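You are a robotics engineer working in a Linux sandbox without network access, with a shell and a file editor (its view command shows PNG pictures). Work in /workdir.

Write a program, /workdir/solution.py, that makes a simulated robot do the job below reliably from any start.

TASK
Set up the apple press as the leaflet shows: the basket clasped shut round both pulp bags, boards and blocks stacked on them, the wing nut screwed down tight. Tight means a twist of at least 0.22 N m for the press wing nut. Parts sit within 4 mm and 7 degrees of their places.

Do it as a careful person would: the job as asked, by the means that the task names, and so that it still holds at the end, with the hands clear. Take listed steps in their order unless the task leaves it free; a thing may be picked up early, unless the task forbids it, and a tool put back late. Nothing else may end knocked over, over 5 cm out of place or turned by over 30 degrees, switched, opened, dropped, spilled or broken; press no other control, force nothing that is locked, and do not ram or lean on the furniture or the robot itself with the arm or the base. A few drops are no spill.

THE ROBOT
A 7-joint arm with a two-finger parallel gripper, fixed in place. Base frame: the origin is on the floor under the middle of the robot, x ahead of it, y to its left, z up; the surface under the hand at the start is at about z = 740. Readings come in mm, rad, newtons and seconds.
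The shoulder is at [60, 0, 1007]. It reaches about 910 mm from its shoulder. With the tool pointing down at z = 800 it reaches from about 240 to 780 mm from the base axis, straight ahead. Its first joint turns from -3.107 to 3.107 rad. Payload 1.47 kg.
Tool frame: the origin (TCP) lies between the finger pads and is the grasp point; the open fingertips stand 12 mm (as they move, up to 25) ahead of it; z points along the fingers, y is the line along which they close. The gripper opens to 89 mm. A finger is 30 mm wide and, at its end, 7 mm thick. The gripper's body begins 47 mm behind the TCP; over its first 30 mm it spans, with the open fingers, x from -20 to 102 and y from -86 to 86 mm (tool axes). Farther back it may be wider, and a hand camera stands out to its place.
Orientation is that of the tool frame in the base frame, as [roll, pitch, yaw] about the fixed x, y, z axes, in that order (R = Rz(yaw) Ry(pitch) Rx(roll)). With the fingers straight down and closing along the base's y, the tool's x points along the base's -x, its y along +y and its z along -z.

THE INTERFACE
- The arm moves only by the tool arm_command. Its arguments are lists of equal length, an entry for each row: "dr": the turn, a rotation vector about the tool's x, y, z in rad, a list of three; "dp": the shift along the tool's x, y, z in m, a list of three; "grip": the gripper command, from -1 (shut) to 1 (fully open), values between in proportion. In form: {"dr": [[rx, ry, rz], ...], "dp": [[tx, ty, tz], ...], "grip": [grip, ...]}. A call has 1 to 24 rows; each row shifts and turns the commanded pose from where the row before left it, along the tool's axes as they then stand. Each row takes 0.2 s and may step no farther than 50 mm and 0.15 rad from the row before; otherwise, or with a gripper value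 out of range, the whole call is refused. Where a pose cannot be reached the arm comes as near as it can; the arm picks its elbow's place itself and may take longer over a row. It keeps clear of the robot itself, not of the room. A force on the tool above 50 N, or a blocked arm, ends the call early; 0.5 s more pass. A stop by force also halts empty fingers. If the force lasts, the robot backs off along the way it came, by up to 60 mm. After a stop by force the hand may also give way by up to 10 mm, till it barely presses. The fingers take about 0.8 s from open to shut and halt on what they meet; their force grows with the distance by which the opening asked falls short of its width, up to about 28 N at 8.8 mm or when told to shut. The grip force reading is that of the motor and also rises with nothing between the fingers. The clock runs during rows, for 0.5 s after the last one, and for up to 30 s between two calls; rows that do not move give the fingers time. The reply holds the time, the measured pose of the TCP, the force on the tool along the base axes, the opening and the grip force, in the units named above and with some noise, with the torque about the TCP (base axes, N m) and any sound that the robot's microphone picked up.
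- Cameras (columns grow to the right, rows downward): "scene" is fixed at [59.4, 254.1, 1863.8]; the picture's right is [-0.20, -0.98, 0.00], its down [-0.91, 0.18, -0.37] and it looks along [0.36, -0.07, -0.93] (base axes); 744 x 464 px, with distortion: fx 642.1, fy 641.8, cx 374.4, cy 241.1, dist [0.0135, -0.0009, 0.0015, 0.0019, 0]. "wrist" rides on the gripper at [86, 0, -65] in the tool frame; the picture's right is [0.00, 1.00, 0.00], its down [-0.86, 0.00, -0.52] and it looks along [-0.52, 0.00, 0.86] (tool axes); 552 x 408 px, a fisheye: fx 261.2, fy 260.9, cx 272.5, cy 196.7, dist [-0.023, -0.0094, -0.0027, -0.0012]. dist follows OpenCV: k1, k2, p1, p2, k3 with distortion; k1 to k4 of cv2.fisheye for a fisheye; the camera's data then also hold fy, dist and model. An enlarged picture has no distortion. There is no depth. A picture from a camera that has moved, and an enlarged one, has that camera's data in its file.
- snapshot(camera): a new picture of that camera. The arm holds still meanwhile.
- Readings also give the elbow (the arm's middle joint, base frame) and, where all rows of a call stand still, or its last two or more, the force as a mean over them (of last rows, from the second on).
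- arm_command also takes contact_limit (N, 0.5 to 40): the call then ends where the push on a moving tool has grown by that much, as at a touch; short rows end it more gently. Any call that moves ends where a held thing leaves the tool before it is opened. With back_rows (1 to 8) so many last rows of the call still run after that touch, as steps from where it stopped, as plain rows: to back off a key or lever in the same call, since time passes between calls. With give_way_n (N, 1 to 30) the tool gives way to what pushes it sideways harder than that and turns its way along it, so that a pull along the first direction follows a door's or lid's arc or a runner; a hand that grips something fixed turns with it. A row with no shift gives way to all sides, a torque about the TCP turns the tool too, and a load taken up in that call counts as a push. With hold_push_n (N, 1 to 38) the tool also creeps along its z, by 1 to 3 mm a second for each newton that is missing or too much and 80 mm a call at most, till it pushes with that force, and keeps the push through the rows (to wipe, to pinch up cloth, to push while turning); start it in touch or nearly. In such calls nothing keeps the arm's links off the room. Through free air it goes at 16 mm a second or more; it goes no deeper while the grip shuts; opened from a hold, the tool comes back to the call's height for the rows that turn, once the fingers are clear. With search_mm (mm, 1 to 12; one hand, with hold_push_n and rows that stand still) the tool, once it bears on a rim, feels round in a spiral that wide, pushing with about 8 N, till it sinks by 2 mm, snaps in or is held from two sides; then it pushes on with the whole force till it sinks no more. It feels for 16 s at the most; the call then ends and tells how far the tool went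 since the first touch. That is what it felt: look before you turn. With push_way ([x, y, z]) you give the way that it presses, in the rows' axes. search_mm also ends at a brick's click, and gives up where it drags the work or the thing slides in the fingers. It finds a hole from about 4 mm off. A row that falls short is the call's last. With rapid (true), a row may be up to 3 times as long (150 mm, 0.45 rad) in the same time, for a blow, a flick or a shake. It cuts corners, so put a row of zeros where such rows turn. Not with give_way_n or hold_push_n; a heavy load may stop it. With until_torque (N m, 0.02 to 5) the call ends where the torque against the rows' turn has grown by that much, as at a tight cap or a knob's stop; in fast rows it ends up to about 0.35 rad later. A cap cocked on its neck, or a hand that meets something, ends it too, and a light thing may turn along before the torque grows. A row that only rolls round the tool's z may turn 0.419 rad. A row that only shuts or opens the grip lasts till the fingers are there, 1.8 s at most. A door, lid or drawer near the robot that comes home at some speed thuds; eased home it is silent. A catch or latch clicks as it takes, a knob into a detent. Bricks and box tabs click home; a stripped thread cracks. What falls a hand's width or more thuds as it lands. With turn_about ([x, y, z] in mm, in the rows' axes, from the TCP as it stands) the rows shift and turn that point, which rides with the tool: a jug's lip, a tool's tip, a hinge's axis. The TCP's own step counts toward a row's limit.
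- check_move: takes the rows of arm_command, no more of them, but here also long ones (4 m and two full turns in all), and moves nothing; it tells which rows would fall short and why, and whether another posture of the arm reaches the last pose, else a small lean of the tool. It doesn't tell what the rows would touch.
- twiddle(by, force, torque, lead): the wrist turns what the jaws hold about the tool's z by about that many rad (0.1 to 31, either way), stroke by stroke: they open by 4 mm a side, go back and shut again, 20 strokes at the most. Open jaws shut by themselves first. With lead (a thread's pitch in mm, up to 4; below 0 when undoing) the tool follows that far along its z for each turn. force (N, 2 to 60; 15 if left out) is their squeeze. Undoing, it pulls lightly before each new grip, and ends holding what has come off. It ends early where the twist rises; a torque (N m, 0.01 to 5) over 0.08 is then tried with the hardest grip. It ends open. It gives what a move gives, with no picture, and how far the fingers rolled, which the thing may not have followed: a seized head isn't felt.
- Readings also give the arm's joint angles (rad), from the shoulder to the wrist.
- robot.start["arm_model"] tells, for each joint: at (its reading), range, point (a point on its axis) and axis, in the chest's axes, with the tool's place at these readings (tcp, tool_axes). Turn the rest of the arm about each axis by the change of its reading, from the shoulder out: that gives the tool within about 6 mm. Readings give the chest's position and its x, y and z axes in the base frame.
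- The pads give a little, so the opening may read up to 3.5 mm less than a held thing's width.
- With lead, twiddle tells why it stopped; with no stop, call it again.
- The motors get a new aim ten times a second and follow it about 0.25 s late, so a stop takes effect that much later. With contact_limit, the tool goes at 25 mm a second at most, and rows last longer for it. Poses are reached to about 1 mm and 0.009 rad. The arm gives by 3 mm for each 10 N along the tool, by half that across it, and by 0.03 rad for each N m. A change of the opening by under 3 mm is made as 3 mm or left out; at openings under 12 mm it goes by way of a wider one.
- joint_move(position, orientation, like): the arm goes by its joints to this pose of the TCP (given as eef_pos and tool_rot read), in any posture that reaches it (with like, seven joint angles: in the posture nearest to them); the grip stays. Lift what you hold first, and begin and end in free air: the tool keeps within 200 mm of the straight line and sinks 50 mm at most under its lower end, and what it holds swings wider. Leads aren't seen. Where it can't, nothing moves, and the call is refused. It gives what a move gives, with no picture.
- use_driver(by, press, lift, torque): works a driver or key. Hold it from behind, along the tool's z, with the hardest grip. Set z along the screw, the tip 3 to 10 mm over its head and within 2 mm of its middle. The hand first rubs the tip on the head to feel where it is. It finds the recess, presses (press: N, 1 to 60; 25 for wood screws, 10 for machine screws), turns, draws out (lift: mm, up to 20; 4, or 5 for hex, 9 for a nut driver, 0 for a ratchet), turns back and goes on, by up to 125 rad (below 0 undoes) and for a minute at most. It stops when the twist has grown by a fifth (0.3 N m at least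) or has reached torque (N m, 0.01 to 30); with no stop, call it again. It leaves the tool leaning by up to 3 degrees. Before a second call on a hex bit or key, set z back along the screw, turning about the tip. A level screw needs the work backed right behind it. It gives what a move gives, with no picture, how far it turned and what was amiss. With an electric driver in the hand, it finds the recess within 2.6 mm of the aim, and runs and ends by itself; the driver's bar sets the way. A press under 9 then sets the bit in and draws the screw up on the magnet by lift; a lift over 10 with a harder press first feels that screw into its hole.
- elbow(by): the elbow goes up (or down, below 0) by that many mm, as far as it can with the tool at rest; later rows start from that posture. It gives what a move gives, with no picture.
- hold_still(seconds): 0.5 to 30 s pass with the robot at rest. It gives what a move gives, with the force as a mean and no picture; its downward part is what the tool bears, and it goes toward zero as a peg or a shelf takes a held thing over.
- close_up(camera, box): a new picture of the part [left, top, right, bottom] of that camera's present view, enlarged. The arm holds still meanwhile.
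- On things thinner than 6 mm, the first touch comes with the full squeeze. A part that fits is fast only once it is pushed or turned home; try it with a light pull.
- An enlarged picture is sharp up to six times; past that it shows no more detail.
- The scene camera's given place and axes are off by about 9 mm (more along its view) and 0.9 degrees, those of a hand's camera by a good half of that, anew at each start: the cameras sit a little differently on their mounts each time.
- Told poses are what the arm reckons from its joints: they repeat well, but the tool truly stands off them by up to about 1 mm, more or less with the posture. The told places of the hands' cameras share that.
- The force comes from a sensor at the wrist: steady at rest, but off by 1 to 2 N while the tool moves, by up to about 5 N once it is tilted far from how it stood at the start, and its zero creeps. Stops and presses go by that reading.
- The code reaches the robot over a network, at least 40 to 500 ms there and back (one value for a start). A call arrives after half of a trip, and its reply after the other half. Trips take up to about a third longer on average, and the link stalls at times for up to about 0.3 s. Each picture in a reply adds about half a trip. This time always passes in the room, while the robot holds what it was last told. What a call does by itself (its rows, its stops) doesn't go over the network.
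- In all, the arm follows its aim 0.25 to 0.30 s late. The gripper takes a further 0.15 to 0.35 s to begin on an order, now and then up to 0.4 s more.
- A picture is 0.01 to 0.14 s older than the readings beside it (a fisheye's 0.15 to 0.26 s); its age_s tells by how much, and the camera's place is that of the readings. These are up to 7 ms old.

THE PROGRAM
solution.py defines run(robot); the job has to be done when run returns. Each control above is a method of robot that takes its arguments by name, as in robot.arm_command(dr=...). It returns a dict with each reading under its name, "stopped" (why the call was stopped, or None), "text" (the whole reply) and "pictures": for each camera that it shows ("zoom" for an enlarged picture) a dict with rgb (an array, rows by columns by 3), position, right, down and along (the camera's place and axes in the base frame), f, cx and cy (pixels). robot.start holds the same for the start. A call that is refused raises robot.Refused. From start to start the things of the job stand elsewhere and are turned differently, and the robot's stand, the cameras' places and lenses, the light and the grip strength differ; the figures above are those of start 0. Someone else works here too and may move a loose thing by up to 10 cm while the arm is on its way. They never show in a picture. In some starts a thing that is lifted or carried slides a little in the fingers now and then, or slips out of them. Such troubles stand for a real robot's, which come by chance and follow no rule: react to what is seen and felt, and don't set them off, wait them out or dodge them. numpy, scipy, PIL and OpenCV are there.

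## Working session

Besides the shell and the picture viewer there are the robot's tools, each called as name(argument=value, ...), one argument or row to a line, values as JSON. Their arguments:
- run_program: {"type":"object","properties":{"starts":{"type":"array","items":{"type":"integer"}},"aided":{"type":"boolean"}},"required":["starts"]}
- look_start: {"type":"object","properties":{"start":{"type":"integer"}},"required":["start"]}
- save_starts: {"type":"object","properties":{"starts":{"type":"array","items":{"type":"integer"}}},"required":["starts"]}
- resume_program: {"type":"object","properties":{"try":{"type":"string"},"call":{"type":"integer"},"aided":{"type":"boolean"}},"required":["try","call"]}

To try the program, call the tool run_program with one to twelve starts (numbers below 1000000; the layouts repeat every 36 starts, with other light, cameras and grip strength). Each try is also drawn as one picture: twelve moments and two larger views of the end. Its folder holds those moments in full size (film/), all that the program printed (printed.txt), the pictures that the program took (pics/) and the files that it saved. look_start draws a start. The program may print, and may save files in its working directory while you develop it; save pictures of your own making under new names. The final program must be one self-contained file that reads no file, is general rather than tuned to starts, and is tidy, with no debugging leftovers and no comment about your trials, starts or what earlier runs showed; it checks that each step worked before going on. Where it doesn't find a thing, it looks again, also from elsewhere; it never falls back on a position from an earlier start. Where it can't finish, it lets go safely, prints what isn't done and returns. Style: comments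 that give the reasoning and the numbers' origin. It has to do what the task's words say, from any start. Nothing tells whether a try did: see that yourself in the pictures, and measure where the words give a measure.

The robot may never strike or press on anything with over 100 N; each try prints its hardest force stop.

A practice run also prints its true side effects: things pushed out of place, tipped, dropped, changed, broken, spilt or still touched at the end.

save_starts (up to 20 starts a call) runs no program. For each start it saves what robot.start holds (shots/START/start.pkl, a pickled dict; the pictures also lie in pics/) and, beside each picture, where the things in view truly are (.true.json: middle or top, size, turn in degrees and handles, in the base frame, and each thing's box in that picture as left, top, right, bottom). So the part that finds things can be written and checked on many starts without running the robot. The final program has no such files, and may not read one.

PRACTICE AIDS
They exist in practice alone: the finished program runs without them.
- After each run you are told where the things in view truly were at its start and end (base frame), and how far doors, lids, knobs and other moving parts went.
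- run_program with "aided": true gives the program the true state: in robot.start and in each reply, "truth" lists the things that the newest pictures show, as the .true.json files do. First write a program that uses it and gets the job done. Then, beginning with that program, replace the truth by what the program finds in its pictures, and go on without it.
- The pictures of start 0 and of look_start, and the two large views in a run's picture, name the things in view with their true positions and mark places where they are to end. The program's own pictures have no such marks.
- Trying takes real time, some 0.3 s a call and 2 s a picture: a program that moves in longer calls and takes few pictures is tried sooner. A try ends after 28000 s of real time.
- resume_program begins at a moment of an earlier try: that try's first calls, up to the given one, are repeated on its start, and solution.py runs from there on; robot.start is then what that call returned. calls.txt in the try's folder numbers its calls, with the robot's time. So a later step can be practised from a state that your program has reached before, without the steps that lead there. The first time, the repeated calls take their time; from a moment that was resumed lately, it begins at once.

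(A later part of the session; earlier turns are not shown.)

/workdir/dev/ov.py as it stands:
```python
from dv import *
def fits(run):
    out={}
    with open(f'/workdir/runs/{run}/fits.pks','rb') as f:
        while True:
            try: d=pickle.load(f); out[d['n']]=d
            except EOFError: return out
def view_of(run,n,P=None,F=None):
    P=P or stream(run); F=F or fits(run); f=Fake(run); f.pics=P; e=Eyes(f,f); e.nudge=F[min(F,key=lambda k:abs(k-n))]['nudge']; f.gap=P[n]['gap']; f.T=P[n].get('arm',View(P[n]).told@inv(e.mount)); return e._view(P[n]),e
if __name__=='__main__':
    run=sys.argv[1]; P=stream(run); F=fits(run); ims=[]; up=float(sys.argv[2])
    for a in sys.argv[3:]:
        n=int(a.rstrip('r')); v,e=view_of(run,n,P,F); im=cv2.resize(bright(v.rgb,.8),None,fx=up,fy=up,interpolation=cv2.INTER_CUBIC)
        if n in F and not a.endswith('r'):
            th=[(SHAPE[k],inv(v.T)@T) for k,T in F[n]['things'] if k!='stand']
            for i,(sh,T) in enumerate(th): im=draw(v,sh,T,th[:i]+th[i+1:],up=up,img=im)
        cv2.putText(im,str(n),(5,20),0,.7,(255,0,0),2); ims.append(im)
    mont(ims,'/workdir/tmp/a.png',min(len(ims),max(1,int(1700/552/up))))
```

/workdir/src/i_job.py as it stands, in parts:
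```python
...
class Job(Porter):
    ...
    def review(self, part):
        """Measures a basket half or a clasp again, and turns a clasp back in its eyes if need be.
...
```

run_program(
  starts=[5,10,11,12,13,14,16,17],
  aided=true,
)

```text
start 5: the program ran to its end; ended at 1336 s after 548 calls; force stops 0; side effects: none; picture: runs/033_start5/film.png
truly, at the start (base frame, mm): press pan middle [410.0, 428.0, 847.0], turned -135.0 degrees; basket half middle [180.0, 512.0, 787.0], turned -39.0 degrees; steel clasp middle [682.0, 255.0, 769.0], turned -62.0 degrees; half-moon board middle [161.0, 399.0, 747.0], turned -29.0 degrees; basket half middle [271.0, 652.0, 787.0], turned 117.0 degrees; steel clasp middle [706.0, 211.0, 769.0], turned -62.0 degrees; half-moon board middle [-18.0, 581.0, 747.0], turned 75.0 degrees; press block middle [413.0, 237.0, 750.0], turned -136.0 degrees; press block middle [498.0, 158.0, 750.0], turned -22.0 degrees; press block middle [622.0, 106.0, 750.0], turned 124.0 degrees; press block middle [836.0, 125.0, 750.0], turned -179.0 degrees; thrust plate middle [530.0, 294.0, 748.0], turned -102.0 degrees; press wing nut middle [273.0, 264.0, 752.0], turned 156.0 degrees
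truly, at the end (base frame, mm): press pan middle [410.0, 428.0, 847.0], turned -135.0 degrees; basket half middle [393.0, 444.0, 829.0], turned 46.0 degrees; steel clasp middle [366.0, 370.0, 863.0], turned 44.0 degrees; half-moon board middle [437.0, 399.0, 877.0], turned -135.0 degrees; basket half middle [439.0, 399.0, 829.0], turned -134.0 degrees; steel clasp middle [466.0, 473.0, 863.0], turned 44.0 degrees; apple pulp bag middle [437.0, 402.0, 826.0], turned -134.0 degrees; half-moon board middle [393.0, 443.0, 877.0], turned 46.0 degrees; press block middle [431.0, 438.0, 894.0], turned -45.0 degrees; press block middle [401.0, 408.0, 894.0], turned 136.0 degrees; press block middle [403.0, 437.0, 914.0], turned 45.0 degrees; press block middle [432.0, 406.0, 914.0], turned -136.0 degrees; thrust plate middle [417.0, 421.0, 932.0], turned -60.0 degrees; press wing nut middle [417.0, 422.0, 952.0], turned -34.0 degrees
FINAL half(-1,1,0,1d) clasp(0,1,0,-1d) board(1,0,0,0d) half(0,1,0,1d) clasp(-1,1,0,-1d) bag(-1,-2,0,1d) board(-1,1,0,1d) block(1,1,0,0d) block(0,-1,0,1d) block(1,-1,0,0d) block(0,1,0,-1d) plate(0,1,0,0d) nut(-1,0,0,0d)

start 10: the program ran to its end; ended at 1264 s after 553 calls; force stops 0; side effects: none; picture: runs/033_start10/film.png
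truly, at the start (base frame, mm): press pan middle [541.0, 76.0, 847.0], turned -90.0 degrees; basket half middle [463.0, 348.0, 787.0], turned -98.0 degrees; steel clasp middle [568.0, -297.0, 769.0], turned -128.0 degrees; apple pulp bag middle [605.0, 487.0, 784.0], turned 20.0 degrees; half-moon board middle [335.0, 367.0, 747.0], turned -9.0 degrees; basket half middle [593.0, 321.0, 787.0], turned -104.0 degrees; steel clasp middle [537.0, -337.0, 769.0], turned -128.0 degrees; apple pulp bag middle [502.0, 521.0, 784.0], turned -93.0 degrees; half-moon board middle [344.0, 486.0, 747.0], turned -47.0 degrees; press block middle [576.0, -68.0, 750.0], turned -3.0 degrees; press block middle [518.0, -125.0, 750.0], turned -178.0 degrees; press block middle [576.0, -192.0, 750.0], turned 40.0 degrees; press block middle [329.0, -198.0, 750.0], turned -77.0 degrees; thrust plate middle [359.0, 65.0, 748.0], turned -138.0 degrees; press wing nut middle [335.0, -355.0, 752.0], turned -114.0 degrees; clasp holder middle [553.0, -316.0, 752.0], turned -128.0 degrees
truly, at the end (base frame, mm): press pan middle [541.0, 76.0, 847.0], turned -90.0 degrees; basket half middle [518.0, 76.0, 829.0], turned 90.0 degrees; steel clasp middle [550.0, 148.0, 863.0], turned -89.0 degrees; apple pulp bag middle [580.0, 79.0, 826.0], turned -91.0 degrees; half-moon board middle [582.0, 77.0, 877.0], turned -90.0 degrees; basket half middle [583.0, 76.0, 829.0], turned -90.0 degrees; steel clasp middle [550.0, 4.0, 863.0], turned -93.0 degrees; apple pulp bag middle [519.0, 77.0, 826.0], turned 90.0 degrees; half-moon board middle [518.0, 75.0, 877.0], turned 91.0 degrees; press block middle [550.0, 54.0, 894.0], turned 0.0 degrees; press block middle [550.0, 97.0, 894.0], turned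 179.0 degrees; press block middle [571.0, 74.0, 914.0], turned 88.0 degrees; press block middle [527.0, 75.0, 914.0], turned 88.0 degrees; thrust plate middle [549.0, 75.0, 932.0], turned 121.0 degrees; press wing nut middle [550.0, 76.0, 952.0], turned -100.0 degrees
FINAL half(0,1,0,0d) clasp(0,0,0,1d) bag(-3,0,0,-1d) board(-1,2,0,0d) half(0,2,0,0d) clasp(0,0,0,-3d) bag(1,1,0,0d) board(-1,2,0,1d) block(1,0,0,0d) block(0,0,0,-1d) block(2,0,0,-2d) block(-1,2,0,-2d) plate(1,-1,0,0d) nut(0,0,0,0d)

start 11: the program ran to its end; ended at 1257 s after 540 calls; force stops 0; side effects: none; picture: runs/033_start11/film.png
truly, at the start (base frame, mm): press pan middle [374.0, 469.0, 847.0], turned -46.0 degrees; basket half middle [231.0, 351.0, 787.0], turned -64.0 degrees; steel clasp middle [601.0, 263.0, 769.0], turned -32.0 degrees; apple pulp bag middle [182.0, 574.0, 784.0], turned -54.0 degrees; half-moon board middle [97.0, 512.0, 747.0], turned -44.0 degrees; basket half middle [215.0, 712.0, 787.0], turned -54.0 degrees; steel clasp middle [643.0, 236.0, 769.0], turned -32.0 degrees; apple pulp bag middle [10.0, 792.0, 784.0], turned -34.0 degrees; half-moon board middle [-37.0, 664.0, 747.0], turned 1.0 degrees; press block middle [715.0, 251.0, 750.0], turned -56.0 degrees; press block middle [544.0, 179.0, 750.0], turned -98.0 degrees; press block middle [475.0, 74.0, 750.0], turned -40.0 degrees; press block middle [377.0, 184.0, 750.0], turned 164.0 degrees; thrust plate middle [419.0, 289.0, 748.0], turned -15.0 degrees; press wing nut middle [702.0, 58.0, 752.0], turned -162.0 degrees; clasp holder middle [621.0, 250.0, 752.0], turned -32.0 degrees
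truly, at the end (base frame, mm): press pan middle [374.0, 469.0, 847.0], turned -46.0 degrees; basket half middle [403.0, 498.0, 829.0], turned -45.0 degrees; steel clasp middle [430.0, 424.0, 863.0], turned -44.0 degrees; apple pulp bag middle [360.0, 456.0, 826.0], turned 132.0 degrees; half-moon board middle [403.0, 498.0, 877.0], turned -46.0 degrees; basket half middle [357.0, 452.0, 829.0], turned 134.0 degrees; steel clasp middle [330.0, 527.0, 863.0], turned 134.0 degrees; apple pulp bag middle [401.0, 495.0, 826.0], turned -41.0 degrees; half-moon board middle [357.0, 453.0, 877.0], turned 133.0 degrees; press block middle [396.0, 489.0, 914.0], turned 135.0 degrees; press block middle [366.0, 492.0, 894.0], turned -136.0 degrees; press block middle [365.0, 461.0, 914.0], turned 133.0 degrees; press block middle [395.0, 460.0, 894.0], turned -137.0 degrees; thrust plate middle [380.0, 476.0, 932.0], turned -65.0 degrees; press wing nut middle [380.0, 476.0, 952.0], turned -49.0 degrees
FINAL half(-1,1,0,1d) clasp(-1,0,0,2d) bag(0,-2,0,-2d) board(-1,2,0,0d) half(0,2,0,0d) clasp(0,0,0,0d) bag(0,-2,0,5d) board(0,2,0,-1d) block(1,0,0,1d) block(1,-1,0,0d) block(0,0,0,-1d) block(0,0,0,-1d) plate(-1,0,0,0d) nut(-1,0,0,0d)

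start 12: the program ran to its end; ended at 1411 s after 559 calls; force stops 0; side effects: none; picture: runs/033_start12/film.png
truly, at the start (base frame, mm): press pan middle [551.0, 50.0, 847.0], turned -90.0 degrees; basket half middle [459.0, 268.0, 787.0], turned -92.0 degrees; steel clasp middle [612.0, -266.0, 769.0], turned -87.0 degrees; apple pulp bag middle [439.0, 537.0, 784.0], turned 173.0 degrees; half-moon board middle [354.0, 248.0, 747.0], turned 72.0 degrees; basket half middle [582.0, 272.0, 787.0], turned -127.0 degrees; steel clasp middle [614.0, -316.0, 769.0], turned -87.0 degrees; apple pulp bag middle [532.0, 425.0, 784.0], turned 30.0 degrees; half-moon board middle [314.0, 388.0, 747.0], turned 76.0 degrees; press block middle [458.0, -145.0, 750.0], turned -8.0 degrees; press block middle [366.0, -2.0, 750.0], turned -102.0 degrees; press block middle [414.0, -274.0, 750.0], turned -87.0 degrees; press block middle [507.0, -233.0, 750.0], turned 162.0 degrees; thrust plate middle [381.0, 126.0, 748.0], turned 76.0 degrees; press wing nut middle [350.0, -273.0, 752.0], turned 91.0 degrees; leaflet middle [795.0, 249.0, 873.0], turned -88.0 degrees
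truly, at the end (base frame, mm): press pan middle [551.0, 50.0, 847.0], turned -90.0 degrees; basket half middle [592.0, 51.0, 829.0], turned -90.0 degrees; steel clasp middle [559.0, 123.0, 863.0], turned 93.0 degrees; half-moon board middle [528.0, 51.0, 877.0], turned 91.0 degrees; basket half middle [527.0, 50.0, 829.0], turned 91.0 degrees; steel clasp middle [560.0, -21.0, 863.0], turned 92.0 degrees; apple pulp bag middle [588.0, 51.0, 826.0], turned -91.0 degrees; half-moon board middle [591.0, 52.0, 877.0], turned -90.0 degrees; press block middle [560.0, 30.0, 894.0], turned 0.0 degrees; press block middle [562.0, 71.0, 894.0], turned 180.0 degrees; press block middle [581.0, 49.0, 914.0], turned -89.0 degrees; press block middle [538.0, 51.0, 914.0], turned -91.0 degrees; thrust plate middle [560.0, 51.0, 932.0], turned 165.0 degrees; press wing nut middle [560.0, 50.0, 952.0], turned 48.0 degrees
FINAL half(-1,1,0,0d) clasp(1,1,0,3d) bag(1,1,0,0d) board(1,2,0,1d) half(0,2,0,1d) clasp(-1,0,0,2d) bag(-1,-2,0,-1d) board(-2,0,0,0d) block(-1,0,0,0d) block(0,-2,0,0d) block(1,0,0,1d) block(1,1,0,-1d) plate(-1,0,0,0d) nut(0,0,0,0d)

start 13: the program ran to its end; ended at 937 s after 323 calls; force stops 0; side effects: none; picture: runs/033_start13/film.png
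truly, at the start (base frame, mm): press pan middle [534.0, 51.0, 847.0], turned -87.0 degrees; basket half middle [391.0, 306.0, 787.0], turned 15.0 degrees; steel clasp middle [616.0, -342.0, 769.0], turned -99.0 degrees; apple pulp bag middle [586.0, 505.0, 784.0], turned 92.0 degrees; half-moon board middle [320.0, 125.0, 747.0], turned -107.0 degrees; basket half middle [601.0, 283.0, 787.0], turned -83.0 degrees; steel clasp middle [609.0, -391.0, 769.0], turned -99.0 degrees; apple pulp bag middle [413.0, 526.0, 784.0], turned 178.0 degrees; half-moon board middle [339.0, 440.0, 747.0], turned 165.0 degrees; press block middle [388.0, 113.0, 750.0], turned 95.0 degrees; press block middle [569.0, -137.0, 750.0], turned -100.0 degrees; press block middle [348.0, -218.0, 750.0], turned -22.0 degrees; press block middle [451.0, -315.0, 750.0], turned -165.0 degrees; thrust plate middle [485.0, -218.0, 748.0], turned -14.0 degrees; press wing nut middle [376.0, -124.0, 752.0], turned 175.0 degrees; leaflet middle [771.0, -210.0, 873.0], turned 90.0 degrees
truly, at the end (base frame, mm): press pan middle [534.0, 51.0, 847.0], turned -87.0 degrees; basket half middle [511.0, 51.0, 829.0], turned 93.0 degrees; steel clasp middle [540.0, 123.0, 863.0], turned -93.0 degrees; apple pulp bag middle [707.0, 404.0, 784.0], turned 65.0 degrees; half-moon board middle [320.0, 125.0, 747.0], turned -107.0 degrees; basket half middle [576.0, 52.0, 829.0], turned -87.0 degrees; steel clasp middle [548.0, -21.0, 863.0], turned 87.0 degrees; apple pulp bag middle [514.0, 51.0, 826.0], turned 98.0 degrees; half-moon board middle [339.0, 440.0, 747.0], turned 165.0 degrees; press block middle [388.0, 113.0, 750.0], turned 95.0 degrees; press block middle [569.0, -137.0, 750.0],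 turned -100.0 degrees; press block middle [348.0, -218.0, 750.0], turned -22.0 degrees; press block middle [451.0, -315.0, 750.0], turned -165.0 degrees; thrust plate middle [485.0, -218.0, 748.0], turned -14.0 degrees; press wing nut middle [376.0, -124.0, 752.0], turned 175.0 degrees
Stopped, since a bag was not found.
FINAL half(1,1,0,0d) clasp(0,-1,0,-6d) bag(-343,152,-42,-28d)!! board(85,188,-130,-20d)!! half(1,2,0,0d) clasp(1,1,0,-6d) bag(1,-1,0,5d) board(399,153,-130,72d)!! block(49,152,-144,-88d)!! block(169,16,-144,77d)!! block(238,-209,-144,-25d)!! block(340,-111,-144,12d)!! plate(266,-72,-184,0d)!! nut(166,-176,-200,0d)!!
Not done: 1 x bag not in place
Not done: 2 x board not in place
Not done: 2 x block not in place
Not done: 2 x block not in place
Not done: 1 x plate not in place
Not done: 1 x nut not in place

start 14: the program ran to its end; ended at 1509 s after 543 calls; force stops 0; side effects: none; picture: runs/033_start14/film.png
truly, at the start (base frame, mm): press pan middle [545.0, 3.0, 847.0], turned -89.0 degrees; basket half middle [323.0, 426.0, 787.0], turned 91.0 degrees; steel clasp middle [549.0, -315.0, 769.0], turned -86.0 degrees; apple pulp bag middle [405.0, 290.0, 784.0], turned -177.0 degrees; half-moon board middle [367.0, 20.0, 747.0], turned 174.0 degrees; basket half middle [535.0, 211.0, 787.0], turned -94.0 degrees; steel clasp middle [553.0, -365.0, 769.0], turned -86.0 degrees; apple pulp bag middle [548.0, 471.0, 784.0], turned -68.0 degrees; half-moon board middle [405.0, 174.0, 747.0], turned 171.0 degrees; press block middle [634.0, -411.0, 750.0], turned -99.0 degrees; press block middle [367.0, -75.0, 750.0], turned -67.0 degrees; press block middle [427.0, -172.0, 750.0], turned 162.0 degrees; press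 block middle [478.0, -434.0, 750.0], turned 88.0 degrees; thrust plate middle [381.0, -357.0, 748.0], turned -171.0 degrees; press wing nut middle [534.0, -212.0, 752.0], turned 74.0 degrees
truly, at the end (base frame, mm): press pan middle [545.0, 3.0, 847.0], turned -89.0 degrees; basket half middle [522.0, 4.0, 829.0], turned 91.0 degrees; steel clasp middle [556.0, -68.0, 863.0], turned 91.0 degrees; apple pulp bag middle [585.0, 3.0, 826.0], turned -93.0 degrees; half-moon board middle [585.0, 3.0, 877.0], turned -89.0 degrees; basket half middle [587.0, 4.0, 829.0], turned -89.0 degrees; steel clasp middle [554.0, 76.0, 863.0], turned -90.0 degrees; apple pulp bag middle [524.0, 5.0, 826.0], turned 92.0 degrees; half-moon board middle [523.0, 4.0, 877.0], turned 89.0 degrees; press block middle [575.0, 1.0, 914.0], turned 89.0 degrees; press block middle [555.0, -18.0, 894.0], turned 0.0 degrees; press block middle [555.0, 25.0, 894.0], turned 180.0 degrees; press block middle [533.0, 4.0, 914.0], turned 89.0 degrees; thrust plate middle [553.0, 3.0, 932.0], turned 96.0 degrees; press wing nut middle [554.0, 3.0, 952.0], turned 31.0 degrees
FINAL half(1,1,0,0d) clasp(-1,1,0,0d) bag(1,1,0,-4d) board(1,0,0,0d) half(0,2,0,0d) clasp(1,-1,0,-1d) bag(2,0,0,1d) board(1,0,0,-2d) block(3,0,0,-2d) block(0,1,0,-1d) block(1,-1,0,-1d) block(1,0,0,-2d) plate(0,-1,0,0d) nut(0,0,0,0d)

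start 16: the program ran to its end; ended at 1231 s after 509 calls; force stops 0; side effects: none; picture: runs/033_start16/film.png
truly, at the start (base frame, mm): press pan middle [549.0, 38.0, 847.0], turned -89.0 degrees; basket half middle [480.0, 263.0, 787.0], turned -80.0 degrees; steel clasp middle [586.0, -290.0, 769.0], turned -79.0 degrees; apple pulp bag middle [465.0, 448.0, 784.0], turned 110.0 degrees; half-moon board middle [331.0, 78.0, 747.0], turned 109.0 degrees; basket half middle [642.0, 266.0, 787.0], turned -91.0 degrees; steel clasp middle [596.0, -340.0, 769.0], turned -79.0 degrees; apple pulp bag middle [356.0, 314.0, 784.0], turned 47.0 degrees; half-moon board middle [321.0, 444.0, 747.0], turned -106.0 degrees; press block middle [329.0, -89.0, 750.0], turned 175.0 degrees; press block middle [469.0, -362.0, 750.0], turned 68.0 degrees; press block middle [556.0, -433.0, 750.0], turned -77.0 degrees; press block middle [516.0, -178.0, 750.0], turned 47.0 degrees; thrust plate middle [349.0, -360.0, 748.0], turned -68.0 degrees; press wing nut middle [373.0, -187.0, 752.0], turned 31.0 degrees
truly, at the end (base frame, mm): press pan middle [549.0, 38.0, 847.0], turned -89.0 degrees; basket half middle [591.0, 40.0, 829.0], turned -88.0 degrees; steel clasp middle [557.0, 111.0, 863.0], turned 90.0 degrees; apple pulp bag middle [529.0, 36.0, 826.0], turned 90.0 degrees; half-moon board middle [528.0, 39.0, 877.0], turned 91.0 degrees; basket half middle [526.0, 38.0, 829.0], turned 91.0 degrees; steel clasp middle [560.0, -33.0, 863.0], turned 90.0 degrees; apple pulp bag middle [589.0, 40.0, 826.0], turned -88.0 degrees; half-moon board middle [590.0, 39.0, 877.0], turned -89.0 degrees; press block middle [557.0, 60.0,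 894.0], turned -179.0 degrees; press block middle [580.0, 39.0, 914.0], turned 91.0 degrees; press block middle [537.0, 36.0, 914.0], turned -89.0 degrees; press block middle [561.0, 17.0, 894.0], turned -179.0 degrees; thrust plate middle [559.0, 38.0, 932.0], turned -159.0 degrees; press wing nut middle [558.0, 38.0, 952.0], turned 100.0 degrees
FINAL half(-1,2,0,1d) clasp(1,0,0,-1d) bag(-2,-1,0,-1d) board(1,-1,0,0d) half(0,1,0,0d) clasp(-1,1,0,-1d) bag(-1,1,0,1d) board(0,2,0,0d) block(1,1,0,0d) block(0,1,0,0d) block(-2,0,0,0d) block(0,3,0,0d) plate(0,1,0,0d) nut(0,0,0,0d)

start 17: the program ran to its end; ended at 1256 s after 505 calls; force stops 0; side effects: none; picture: runs/033_start17/film.png
truly, at the start (base frame, mm): press pan middle [545.0, -21.0, 847.0], turned -92.0 degrees; basket half middle [480.0, 229.0, 787.0], turned -100.0 degrees; steel clasp middle [560.0, -376.0, 769.0], turned -90.0 degrees; apple pulp bag middle [587.0, 475.0, 784.0], turned 37.0 degrees; half-moon board middle [354.0, 175.0, 747.0], turned 7.0 degrees; basket half middle [602.0, 231.0, 787.0], turned 65.0 degrees; steel clasp middle [560.0, -426.0, 769.0], turned -90.0 degrees; apple pulp bag middle [460.0, 475.0, 784.0], turned -129.0 degrees; half-moon board middle [365.0, 317.0, 747.0], turned 104.0 degrees; press block middle [490.0, -370.0, 750.0], turned 65.0 degrees; press block middle [388.0, 78.0, 750.0], turned 113.0 degrees; press block middle [596.0, -181.0, 750.0], turned -22.0 degrees; press block middle [632.0, -382.0, 750.0], turned 85.0 degrees; thrust plate middle [427.0, -193.0, 748.0], turned -59.0 degrees; press wing nut middle [386.0, -330.0, 752.0], turned 134.0 degrees; clasp holder middle [560.0, -400.0, 752.0], turned -90.0 degrees
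truly, at the end (base frame, mm): press pan middle [545.0, -21.0, 847.0], turned -92.0 degrees; basket half middle [521.0, -21.0, 829.0], turned 88.0 degrees; steel clasp middle [555.0, 51.0, 863.0], turned 89.0 degrees; apple pulp bag middle [584.0, -21.0, 826.0], turned -91.0 degrees; half-moon board middle [524.0, -19.0, 877.0], turned 88.0 degrees; basket half middle [586.0, -21.0, 829.0], turned -92.0 degrees; steel clasp middle [551.0, -93.0, 863.0], turned 90.0 degrees; apple pulp bag middle [522.0, -21.0, 826.0], turned 85.0 degrees; half-moon board middle [586.0, -21.0, 877.0], turned -92.0 degrees; press block middle [576.0, -22.0, 914.0], turned -92.0 degrees; press block middle [557.0, 1.0, 894.0], turned -1.0 degrees; press block middle [556.0, -42.0, 894.0], turned -2.0 degrees; press block middle [533.0, -20.0, 914.0], turned 89.0 degrees; thrust plate middle [554.0, -22.0, 932.0], turned -151.0 degrees; press wing nut middle [554.0, -21.0, 952.0], turned -89.0 degrees
FINAL half(-1,2,0,0d) clasp(0,2,0,1d) bag(-1,0,0,1d) board(1,0,0,0d) half(-1,1,0,0d) clasp(0,0,0,2d) bag(-1,2,0,-3d) board(-1,1,0,0d) block(0,1,0,0d) block(1,-2,0,1d) block(0,3,0,0d) block(1,0,0,1d) plate(1,0,0,0d) nut(0,0,0,0d)
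```

```bash
cd /workdir
python dev/ev.py 033_start13 033_start12 033_start14 033_start11 | sed 's/ s0\.[4-9]//g'; for s in 5 10 16 17; do python dev/ev.py 033_start$s | grep -o "SLIP [a-z]*\|LOST [a-z]*\|FETCH [a-z]*\|RIM[0-9]*" | tr '\n' ' '; echo; done; grep -n "found\|passed\|stand" runs/033_start13/log.txt | sed -n '2,3p;16,40p' | cut -c1-110
```

```text
033_start13 PAN PAN PAN |basket hh (-1,-1,0,0d) |basket hh h (0,0,-1,0d) |clasp hh (1,-1,-1,-1d) |clasp H(2,-0,-3d9) h (1,0,2,0d) 
|bag sight c-0.1 s0.12 LOST bag |bag hh (2,-4,-1,2d) nudge-bag (2,0,1,2d) |bag hh LOST pan |bag hh LOST pan |bag hh LOST pan |bag sight c0.75 s0.26 sight c0.73 s0.27 LOST bag
033_start12 PAN PAN PAN |basket hh (1,-1,0,0d) |basket hh (0,0,-1,0d) |clasp hh (-1,-1,-2,0d) |clasp H(3,0,-3d7) h (0,-1,0,1d) 
|bag hh (-3,3,0,0d) nudge-bag (-3,2,0,-1d) |bag hh (0,2,0,-1d) nudge-bag (0,0,-2,0d) (0,0,0,1d) (-2,1,0,1d) (-2,0,-1,3d) (-1,2,0,2d) |board SLIP board LOST board |board hh h (0,-1,2,3d) hh (0,0,1,0d) |board hh (1,1,0,-1d) (-1,1,0,3d) (0,2,0,2d) 
|block hh (0,0,-1,0d) |block hh (-1,0,-1,0d) |block hh (0,0,0,0d) |block SLIP block LOST block |block hh (0,0,-1,0d) 
|plate hh (1,0,-1,0d) |nut hh sssssssssss 0.1 0.04 -0.04 -0.02 -0.01 0.01 -0.02 0.1 0.15 0.16 0.2 0.15 0.1 0.15 0.21 0.21 0.29 0.3 0.25 0.22 0.25 0.29 0.27 0.43 (0,0,-1,1d)
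033_start14 PAN PAN PAN |basket hh (0,0,-1,0d) |basket sight c-0.02 s0.07 LOST basket |basket hh h (2,1,0,0d) |clasp hh (0,1,-1,0d) |clasp H(2,-0,-3d8) h (1,1,2,1d) 
|bag hh (0,-3,0,-3d) nudge-bag (-1,-1,0,-3d) |bag hh (1,2,1,1d) (-1,0,0,0d) (1,1,0,0d) (0,1,0,-4d) nudge-clasp (1,0,0,-1d) (0,-4,-1,0d) |board hh h (1,-1,0,0d) |board hh (1,0,1,-1d) (0,0,-1,0d) (1,1,0,-1d) 
|block hh (-1,0,0,0d) |block hh (0,1,0,0d) |block hh (-1,2,-1,0d) hh (0,0,0,0d) |block hh (0,-1,0,0d) 
|plate hh (0,1,-1,0d) |nut hh ssssssssssss 0.13 0.11 0.04 0.13 0.15 0.14 0.16 0.12 0.17 0.08 0.17 0.11 0.12 0.11 0.13 0.2 0.18 0.15 0.17 0.19 0.23 0.2 0.2 0.22 0.23 0.24 0.25 0.32 0.27 0.36 (0,0,-1,1d)
033_start11 PAN PAN PAN |basket hh RIM6 h (0,0,-1,0d) |basket hh (0,0,-1,0d) |clasp hh (0,0,-1,1d) |clasp hh (1,0,0,1d) 
|bag hh (-1,3,0,-2d) nudge-bag (0,2,-1,0d) |bag hh (0,-2,-2,3d) (0,0,0,0d) (1,-1,0,0d) (0,0,-1,3d) (0,0,0,4d) nudge-clasp (-1,-1,-1,-1d) |board hh (0,0,-1,1d) |board hh (0,0,0,-1d) (0,0,-1,2d) (1,-1,0,0d) 
|block hh (0,-2,-1,0d) |block H(0,1,-4d3) h (-1,-2,0,0d) hh (0,0,0,0d) |block hh (-1,2,-1,0d) h (-1,0,-1,1d) |block hh (1,-1,0,0d) 
|plate hh (0,0,0,0d) |nut hh sssssssssss 0.09 0.08 0.15 0.15 0.17 0.13 0.17 0.15 0.21 0.21 0.16 0.18 0.26 0.22 0.24 0.25 0.16 0.3 0.25 0.23 0.27 0.25 0.32 0.31 0.42 (0,1,0,3d)
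FETCH bag SLIP bag LOST bag LOST bag LOST bag RIM5 SLIP block LOST block 
LOST plate SLIP plate LOST plate 


31:  stand [713.4 262.9 739.6] -90 0.43 555
32:  stand [ 873.1 -211.3  739.6] 90 0.40 588
45:  found nut [ 379.6 -124.2  751.6] 175 lean 0 [75.3 60.4] 1.18
209:  found bag [657.8 540.5 784.9] 92 lean 0 [93.9 57.8] 1.34
210:  passed bag [244.2 535.1 784.9] 90 lean 0 [51.6 34.9] 0.76
385:  found block [693.2 387.9 749.1] 94 lean 0 [72.3 29. ] 0.93
417:  passed bag [381.7 114.2 784.9] 96 lean 0 [44.1 34.8] 0.68
```

View /workdir/runs/033_start13/film.png

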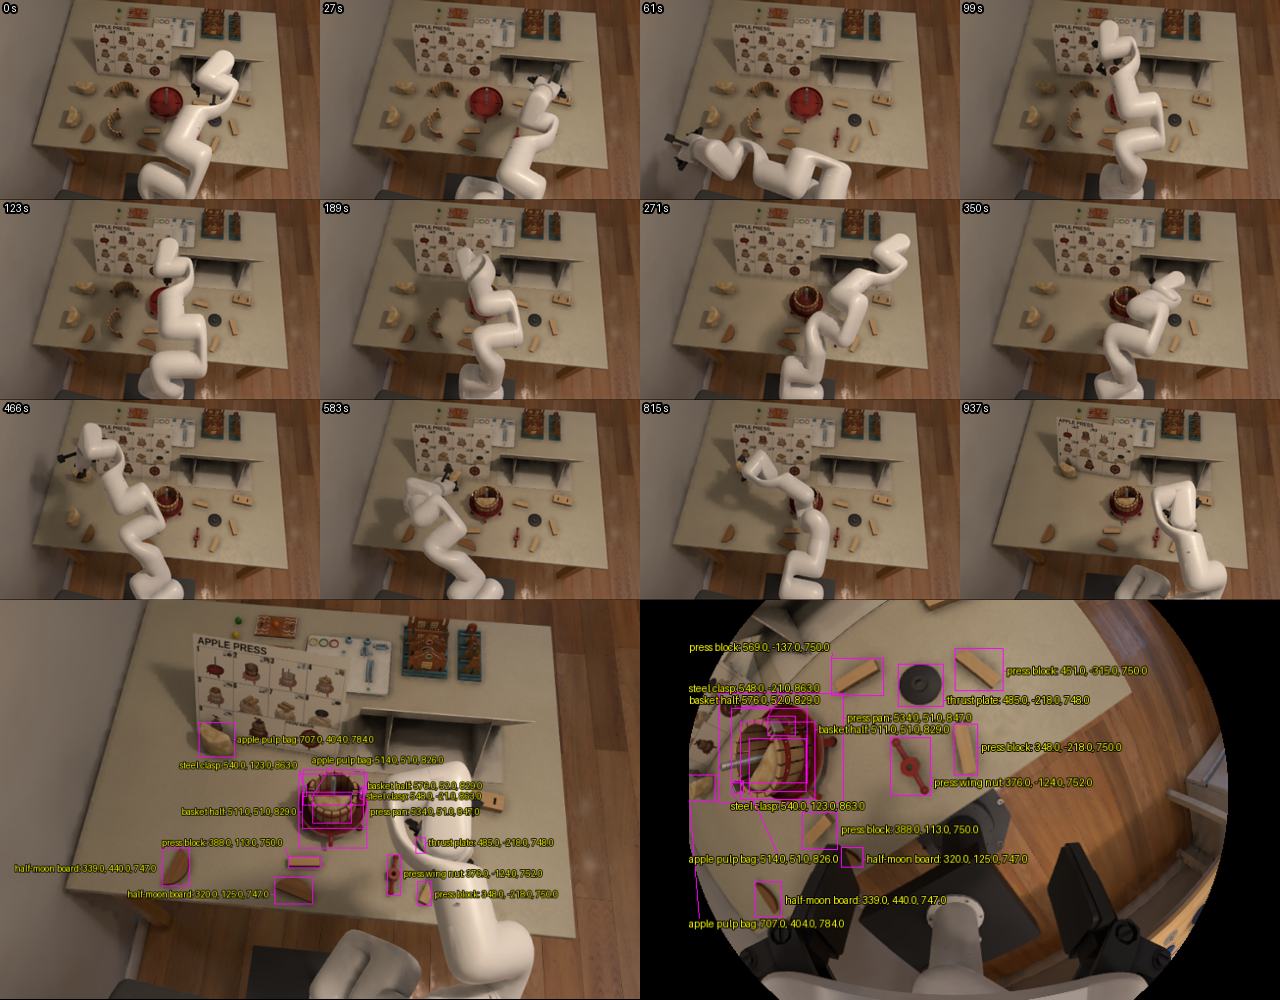

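```bash
cd /workdir; sed -n '258,330p' runs/033_start13/log.txt | grep -v "^     *[0-9]*\.[0-9] \[" | cut -c1-150; sed -n '331,400p' runs/033_start13/log.txt | grep "==\|err bag\|LOST" | cut -c1-120;  sed -n '272,296p' runs/033_start13/log.txt | grep "^     *[0-9]*\.[0-9] \[" | cut -c1-170
```

```text
    #62 err bag [ 0.5 -0.6  1.5] y0.1 lean 1.1/0 pan [0.9 0.3 0.7] y-0.2 lean 0.0/0
checkpoint 185
== bag cost 5.1 drop 31 [92.2 45. ] [-87.2  45. ] [-37.8  29.3  90.8]
  press [543.9  51.8 739.6] [0. 0. 0. 0.] 0.00 n0
sight bag [656.8 541.3 784.9] [-1.   0.8  0. ] 0.95 0.72
    #63 err bag [ 0.5  0.3 -0.4] y-0.0 lean 0.0/0
sight bag [657.1 539.7 784.9] [ 0.3 -1.5  0. ] 0.92 0.61
    #64 err bag [ 0.8 -1.3 -0.4] y-0.1 lean 0.0/0
  resting [ 0.6 -0.1  1.4] [ 0.2  0.2 -0. ] 0.51
    #65 err bag [ 0.6 -1.1 -0.5] y-0.2 lean 0.3/0
  press [543.6  49.8 739.9] [-0.3 -2.   0.3 -0.1] 0.57 n287
  held [ 0.1  0.  -0.1  0.  -0.2  0. ] 0.79 n283
  press [544.3  50.7 740.2] [ 0.4 -1.1  0.6  0.3] 0.51 n1463
    #67 err bag [-1.4  0.5  0.1] y0.1 lean 1.0/1 pan [ 1.3 -0.8  0.2] y0.3 lean 0.0/0
  held [-0.1 -0.1  0.1 -0.   0.2  0.1] 0.79 n298
  press [543.9  51.5 739.9] [-0.3  0.8  0.2 -0. ] 0.17 n909
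LOST pan Lost(<f_find.Thing object at 0x7fbe3ad5f380>)
  press [543.6  51.7 738.9] [-0.7  1.  -0.7  0.1] 0.42 n1187
checkpoint 216
== bag cost 5.1 drop 31 [91.8 45. ] [-86.7  45. ] [-37.8  29.3  90.8]
  press [544.3  50.7 739.6] [0. 0. 0. 0.] 0.00 n0
sight bag [658.1 542.6 785. ] [-0.8  2.2  0. ] 0.95 0.72
    #72 err bag [ 0.7  0.6 -0.3] y0.6 lean 0.2/0
sight bag [658.9 540.9 785. ] [ 0.9 -1.7  0. ] 0.92 0.61
    #73 err bag [ 1.6 -1.  -0.3] y0.1 lean 0.2/0
  resting [-0.6 -0.1 -0.3] [ 0.3  0.4 -0.2] 0.52
    #74 err bag [ 1.3 -1.2 -0.4] y0.1 lean 0.5/0
  press [543.9  49.8 739.5] [-0.3 -0.9 -0.2 -0.1] 0.56 n292
  held [ 0.2  0.  -0.1 -0.  -0.2  0.1] 0.79 n285
  press [544.4  50.6 740.3] [ 0.1 -0.1  0.6  0.2] 0.51 n1466
    #76 err bag [-0.6 -0.4  0.9] y-0.2 lean 0.5/0 pan [ 1.4 -0.9  0.3] y0.2 lean 0.0/0
  held [-0.  -0.1  0.  -0.   0.   0.1] 0.78 n299
  press [543.8  51.5 739.7] [-0.5  0.8  0.1 -0. ] 0.18 n893
LOST pan Lost(<f_find.Thing object at 0x7fbe3ad5f380>)
== bag cost 5.4 drop 31 [91.4 44.8] [-86.8  45. ] [-37.8  29.3  90.8]
    #81 err bag [ 0.8  0.5 -0.2] y1.3 lean 0.7/0
    #82 err bag [ 1.  -1.  -0.2] y0.4 lean 0.7/0
    #83 err bag [ 0.5 -1.3 -0.4] y0.3 lean 1.0/0
    #85 err bag [-1.   0.5 -0.2] y0.0 lean 0.7/1 pan [ 1.6 -0.1  0.4] y0.2 lean 0.0/0
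LOST pan Lost(<f_find.Thing object at 0x7fbe3ad5f380>)
== bag cost 3.6 drop 29 [53.9 18.2] [-86.8  15. ] [-31.1  29.4  91.9]
    #90 err bag [ 3.6 -3.8 24.7] y-8.4 lean 3.7/0
    #91 err bag [ 3.3 -4.8 24.7] y-8.2 lean 3.7/0
LOST bag Lost(<f_find.Thing object at 0x7fbe3a4daad0>)
    573.8 [661.3 501.4 828.8] F [-3.1 -0.9  3.3] T [-21. -36. -31.] gap 42.0 q3,7 [-0.1 -1.6]  
    576.9 [661.2 501.  858.9] F [-3.  -1.   0.2] T [-29. -34. -30.] gap 42.0 q3,7 [-0.1 -1.6]  
    583.2 [613.4 249.3 852.4] F [-1.3  1.3 -3.5] T [-10. -11.  -5.] gap 42.0 q3,7 [-0.3 -1.4]  
    588.1 [610.1 145.4 958.8] F [-0.2  1.5 -5.5] T [-29.  -5.  -1.] gap 42.0 q3,7 [ 0.4 -1.4]  {'out of reach, approached as far as the arm can': 'row 11 (row 11: joint 6
    591.2 [593.9 122.9 968.1] F [ 4.3  4.2 -1.9] T [-17. -31.  15.] gap 42.0 q3,7 [-0.2 -1.4]  {'out of reach, approached as far as the arm can': 'row 4 (row 4: joint 6 a
    600.0 [625.5 394.9 846.6] F [-2.6  0.4 -0.5] T [-24.  -4. -18.] gap 42.0 q3,7 [ 0.3 -1.4]  
    602.8 [660.  497.9 852.3] F [-3.2 -0.4  0.5] T [-33. -35. -30.] gap 42.0 q3,7 [ 0.2 -1.5]  
    606.7 [661.3 501.7 828.9] F [-2.7 -0.3  1.7] T [-38. -37. -28.] gap 42.0 q3,7 [ 0.2 -1.5] stopped in row 15: the force on the tool changed by as much as was asked; th
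    608.5 [661.2 501.7 828.8] F [-3.  -0.6  2.8] T [-28. -33. -29.] gap 48.5 q3,7 [ 0.2 -1.5]  
    610.3 [661.  501.8 858.8] F [-2.9 -1.   3.1] T [-22. -32. -29.] gap 48.5 q3,7 [ 0.2 -1.5]  
    612.1 [661.  501.6 888.8] F [-2.8 -0.5  3.1] T [-27. -31. -27.] gap 48.5 q3,7 [ 0.2 -1.5]  
    614.1 [661.  501.6 888.8] F [-2.8 -0.6  3.1] T [-25. -30. -26.] gap 88.3 q3,7 [ 0.2 -1.5]  
    621.6 [ 602.4  153.9 1032.8] F [-0.9  0.3  0.1] T [ -2. -10.   3.] gap 88.3 q3,7 [-0.3  0.5]  
    625.3 [ 589.6  -38.9 1030. ] F [-0.7 -0.   0.6] T [ 3. -8.  2.] gap 88.3 q3,7 [-0.6  0.9]  
    630.6 [ 644.    60.  1030.2] F [-0.9 -0.   0.5] T [  1. -12.   3.] gap 88.3 q3,7 [-0.4 -0.1]  
    635.7 [ 570.4  146.6 1030.4] F [-0.7 -0.1  0.5] T [ 3. -6.  3.] gap 88.3 q3,7 [-0.2 -1.1]  
```

```bash
cd /workdir; sed -n '275,277p' runs/033_start13/log.txt | cut -c100-420; grep -h "out of reach" runs/033_start13/log.txt | head -2 | cut -c100-500; grep -c "out of reach" runs/03[23]*/log.txt; sed -n '345,372p' runs/033_start13/log.txt | cut -c1-330; cd dev; OMP_NUM_THREADS=1 python ov.py 033_start13 1 67 68r 90
```

```text
t of reach, approached as far as the arm can': 'row 11 (row 11: joint 6 at its end (1 is at the shoulder); short by 19.0 mm and 0.035 rad)'}
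t of reach, approached as far as the arm can': 'row 4 (row 4: joint 6 at its end (1 is at the shoulder); short by 8.0 mm and 0.052 rad)'}
runs/032_start1/log.txt:0
runs/032_start5/log.txt:0
runs/032_start6/log.txt:0
runs/032_start7/log.txt:0
runs/033_start10/log.txt:0
runs/033_start11/log.txt:0
runs/033_start12/log.txt:0
runs/033_start13/log.txt:22
runs/033_start14/log.txt:0
runs/033_start16/log.txt:0
runs/033_start17/log.txt:0
runs/033_start5/log.txt:0
    #82 err bag [ 1.  -1.  -0.2] y0.4 lean 0.7/0
    742.5 [662.3 504.2 860.7] F [-2.7 -0.6  3. ] T [-23. -30. -26.] gap 56.9 q3,7 [ 0.1 -1.5]  
    745.0 [661.3 504.6 830.3] F [-2.5 -0.7  3.4] T [-27. -29. -24.] gap 56.9 q3,7 [ 0.1 -1.5]  
    747.6 [661.5 504.6 830.8] F [-2.5 -0.8  3.4] T [-26. -29. -23.] gap 41.5 q3,7 [ 0.1 -1.5]  
  resting [-0.7 -0.3 -0.3] [ 0.   0.2 -0.1] 0.52
    #83 err bag [ 0.5 -1.3 -0.4] y0.3 lean 1.0/0
    750.5 [661.8 504.3 860.2] F [-2.4 -0.7  0.5] T [-35. -28. -24.] gap 41.5 q3,7 [ 0.1 -1.5]  
    756.7 [612.9 238.9 853.3] F [-1.   1.5 -3.9] T [-11.  -8.  -6.] gap 41.5 q3,7 [-0.4 -1.4]  
  press [543.7  49.6 739.6] [-0.7 -1.  -0.1 -0.1] 0.56 n295
    760.0 [611.7 146.2 951.4] F [ 0.1  1.5 -5.3] T [-25.  -3.  -4.] gap 41.5 q3,7 [-0.2 -1.5]  {'out of reach, approached as far as the arm can': 'row 9 (row 9: the arm is stretched; short by 8.0 mm and 0.017 rad)'}
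  held [ 0.  -0.   0.   0.   0.1  0.1] 0.79 n281
  press [544.6  51.4 740.4] [0.2 0.8 0.7 0.3] 0.45 n1557
    #85 err bag [-1.   0.5 -0.2] y0.0 lean 0.7/1 pan [ 1.6 -0.1  0.4] y0.2 lean 0.0/0
    763.1 [597.1 126.1 961.2] F [ 3.2  3.7 -4.8] T [-15. -20.   5.] gap 41.5 q3,7 [-0.2 -1.4]  {'out of reach, approached as far as the arm can': 'row 4 (row 4: joint 6 at its end (1 is at the shoulder); short by 8.0 mm and 0.052 rad)'}
  held [ 0.  -0.1  0.   0.  -0.1  0.1] 0.78 n295
  press [544.1  52.  740. ] [-0.5  0.6  0.3 -0. ] 0.19 n1016
LOST pan Lost(<f_find.Thing object at 0x7fbe3ad5f380>)
    766.9 [594.7 124.6 970.9] F [ 1.1  2.2 -4.8] T [-22.  -7.  -1.] gap 41.5 q3,7 [-0.2 -1.4]  {'out of reach, approached as far as the arm can': 'row 1 (row 1: joint 6 at its end (1 is at the shoulder); short by 8.0 mm and 0.0 rad)'}
    769.5 [655.2  49.2 977.3] F [-0.4  1.7 -4.3] T [-14. -10.  -6.] gap 41.5 q3,7 [-0.2 -1.8]  
    775.2 [656.5  94.7 962.4] F [-1.1  1.8 -3.7] T [-12. -10.  -9.] gap 41.5 q3,7 [-0.2 -1.8]  
    780.8 [656.6 140.5 947.1] F [-1.2  1.5 -3.1] T [ -9.  -4. -11.] gap 41.5 q3,7 [-0.1 -1.9]  
    786.6 [657.4 186.7 931. ] F [-1.8  1.7 -2.2] T [-13.  -1. -16.] gap 41.5 q3,7 [ 0. -2.]  
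    792.3 [658.4 231.5 917. ] F [-1.9  1.6 -1.7] T [-17.   1. -20.] gap 41.3 q3,7 [ 0.3 -2.2]  
    797.9 [659.8 277.2 901.7] F [-2.   1.2 -1.5] T [-20.   0. -19.] gap 41.3 q3,7 [ 0.6 -2.5]  
    803.5 [661.  322.6 886.8] F [-2.7  0.7 -0.8] T [-22.  -6. -23.] gap 41.3 q3,7 [ 0.9 -2.7]  
    809.1 [660.8 368.  871.7] F [-2.5  0.8 -0.2] T [-34.  -4. -23.] gap 41.3 q3,7 [ 1.3 -3. ]  
    814.7 [661.5 381.3 863.7] F [-2.9  0.7 -0.1] T [-35.  -8. -28.] gap 41.3 q3,7 [ 1.7 -3.1]  
    820.5 [672.3 376.8 857.9] F [-4.1  1.4  0.8] T [-23.  -8. -21.] gap 41.3 q3,7 [ 1.7 -3.1]  
```

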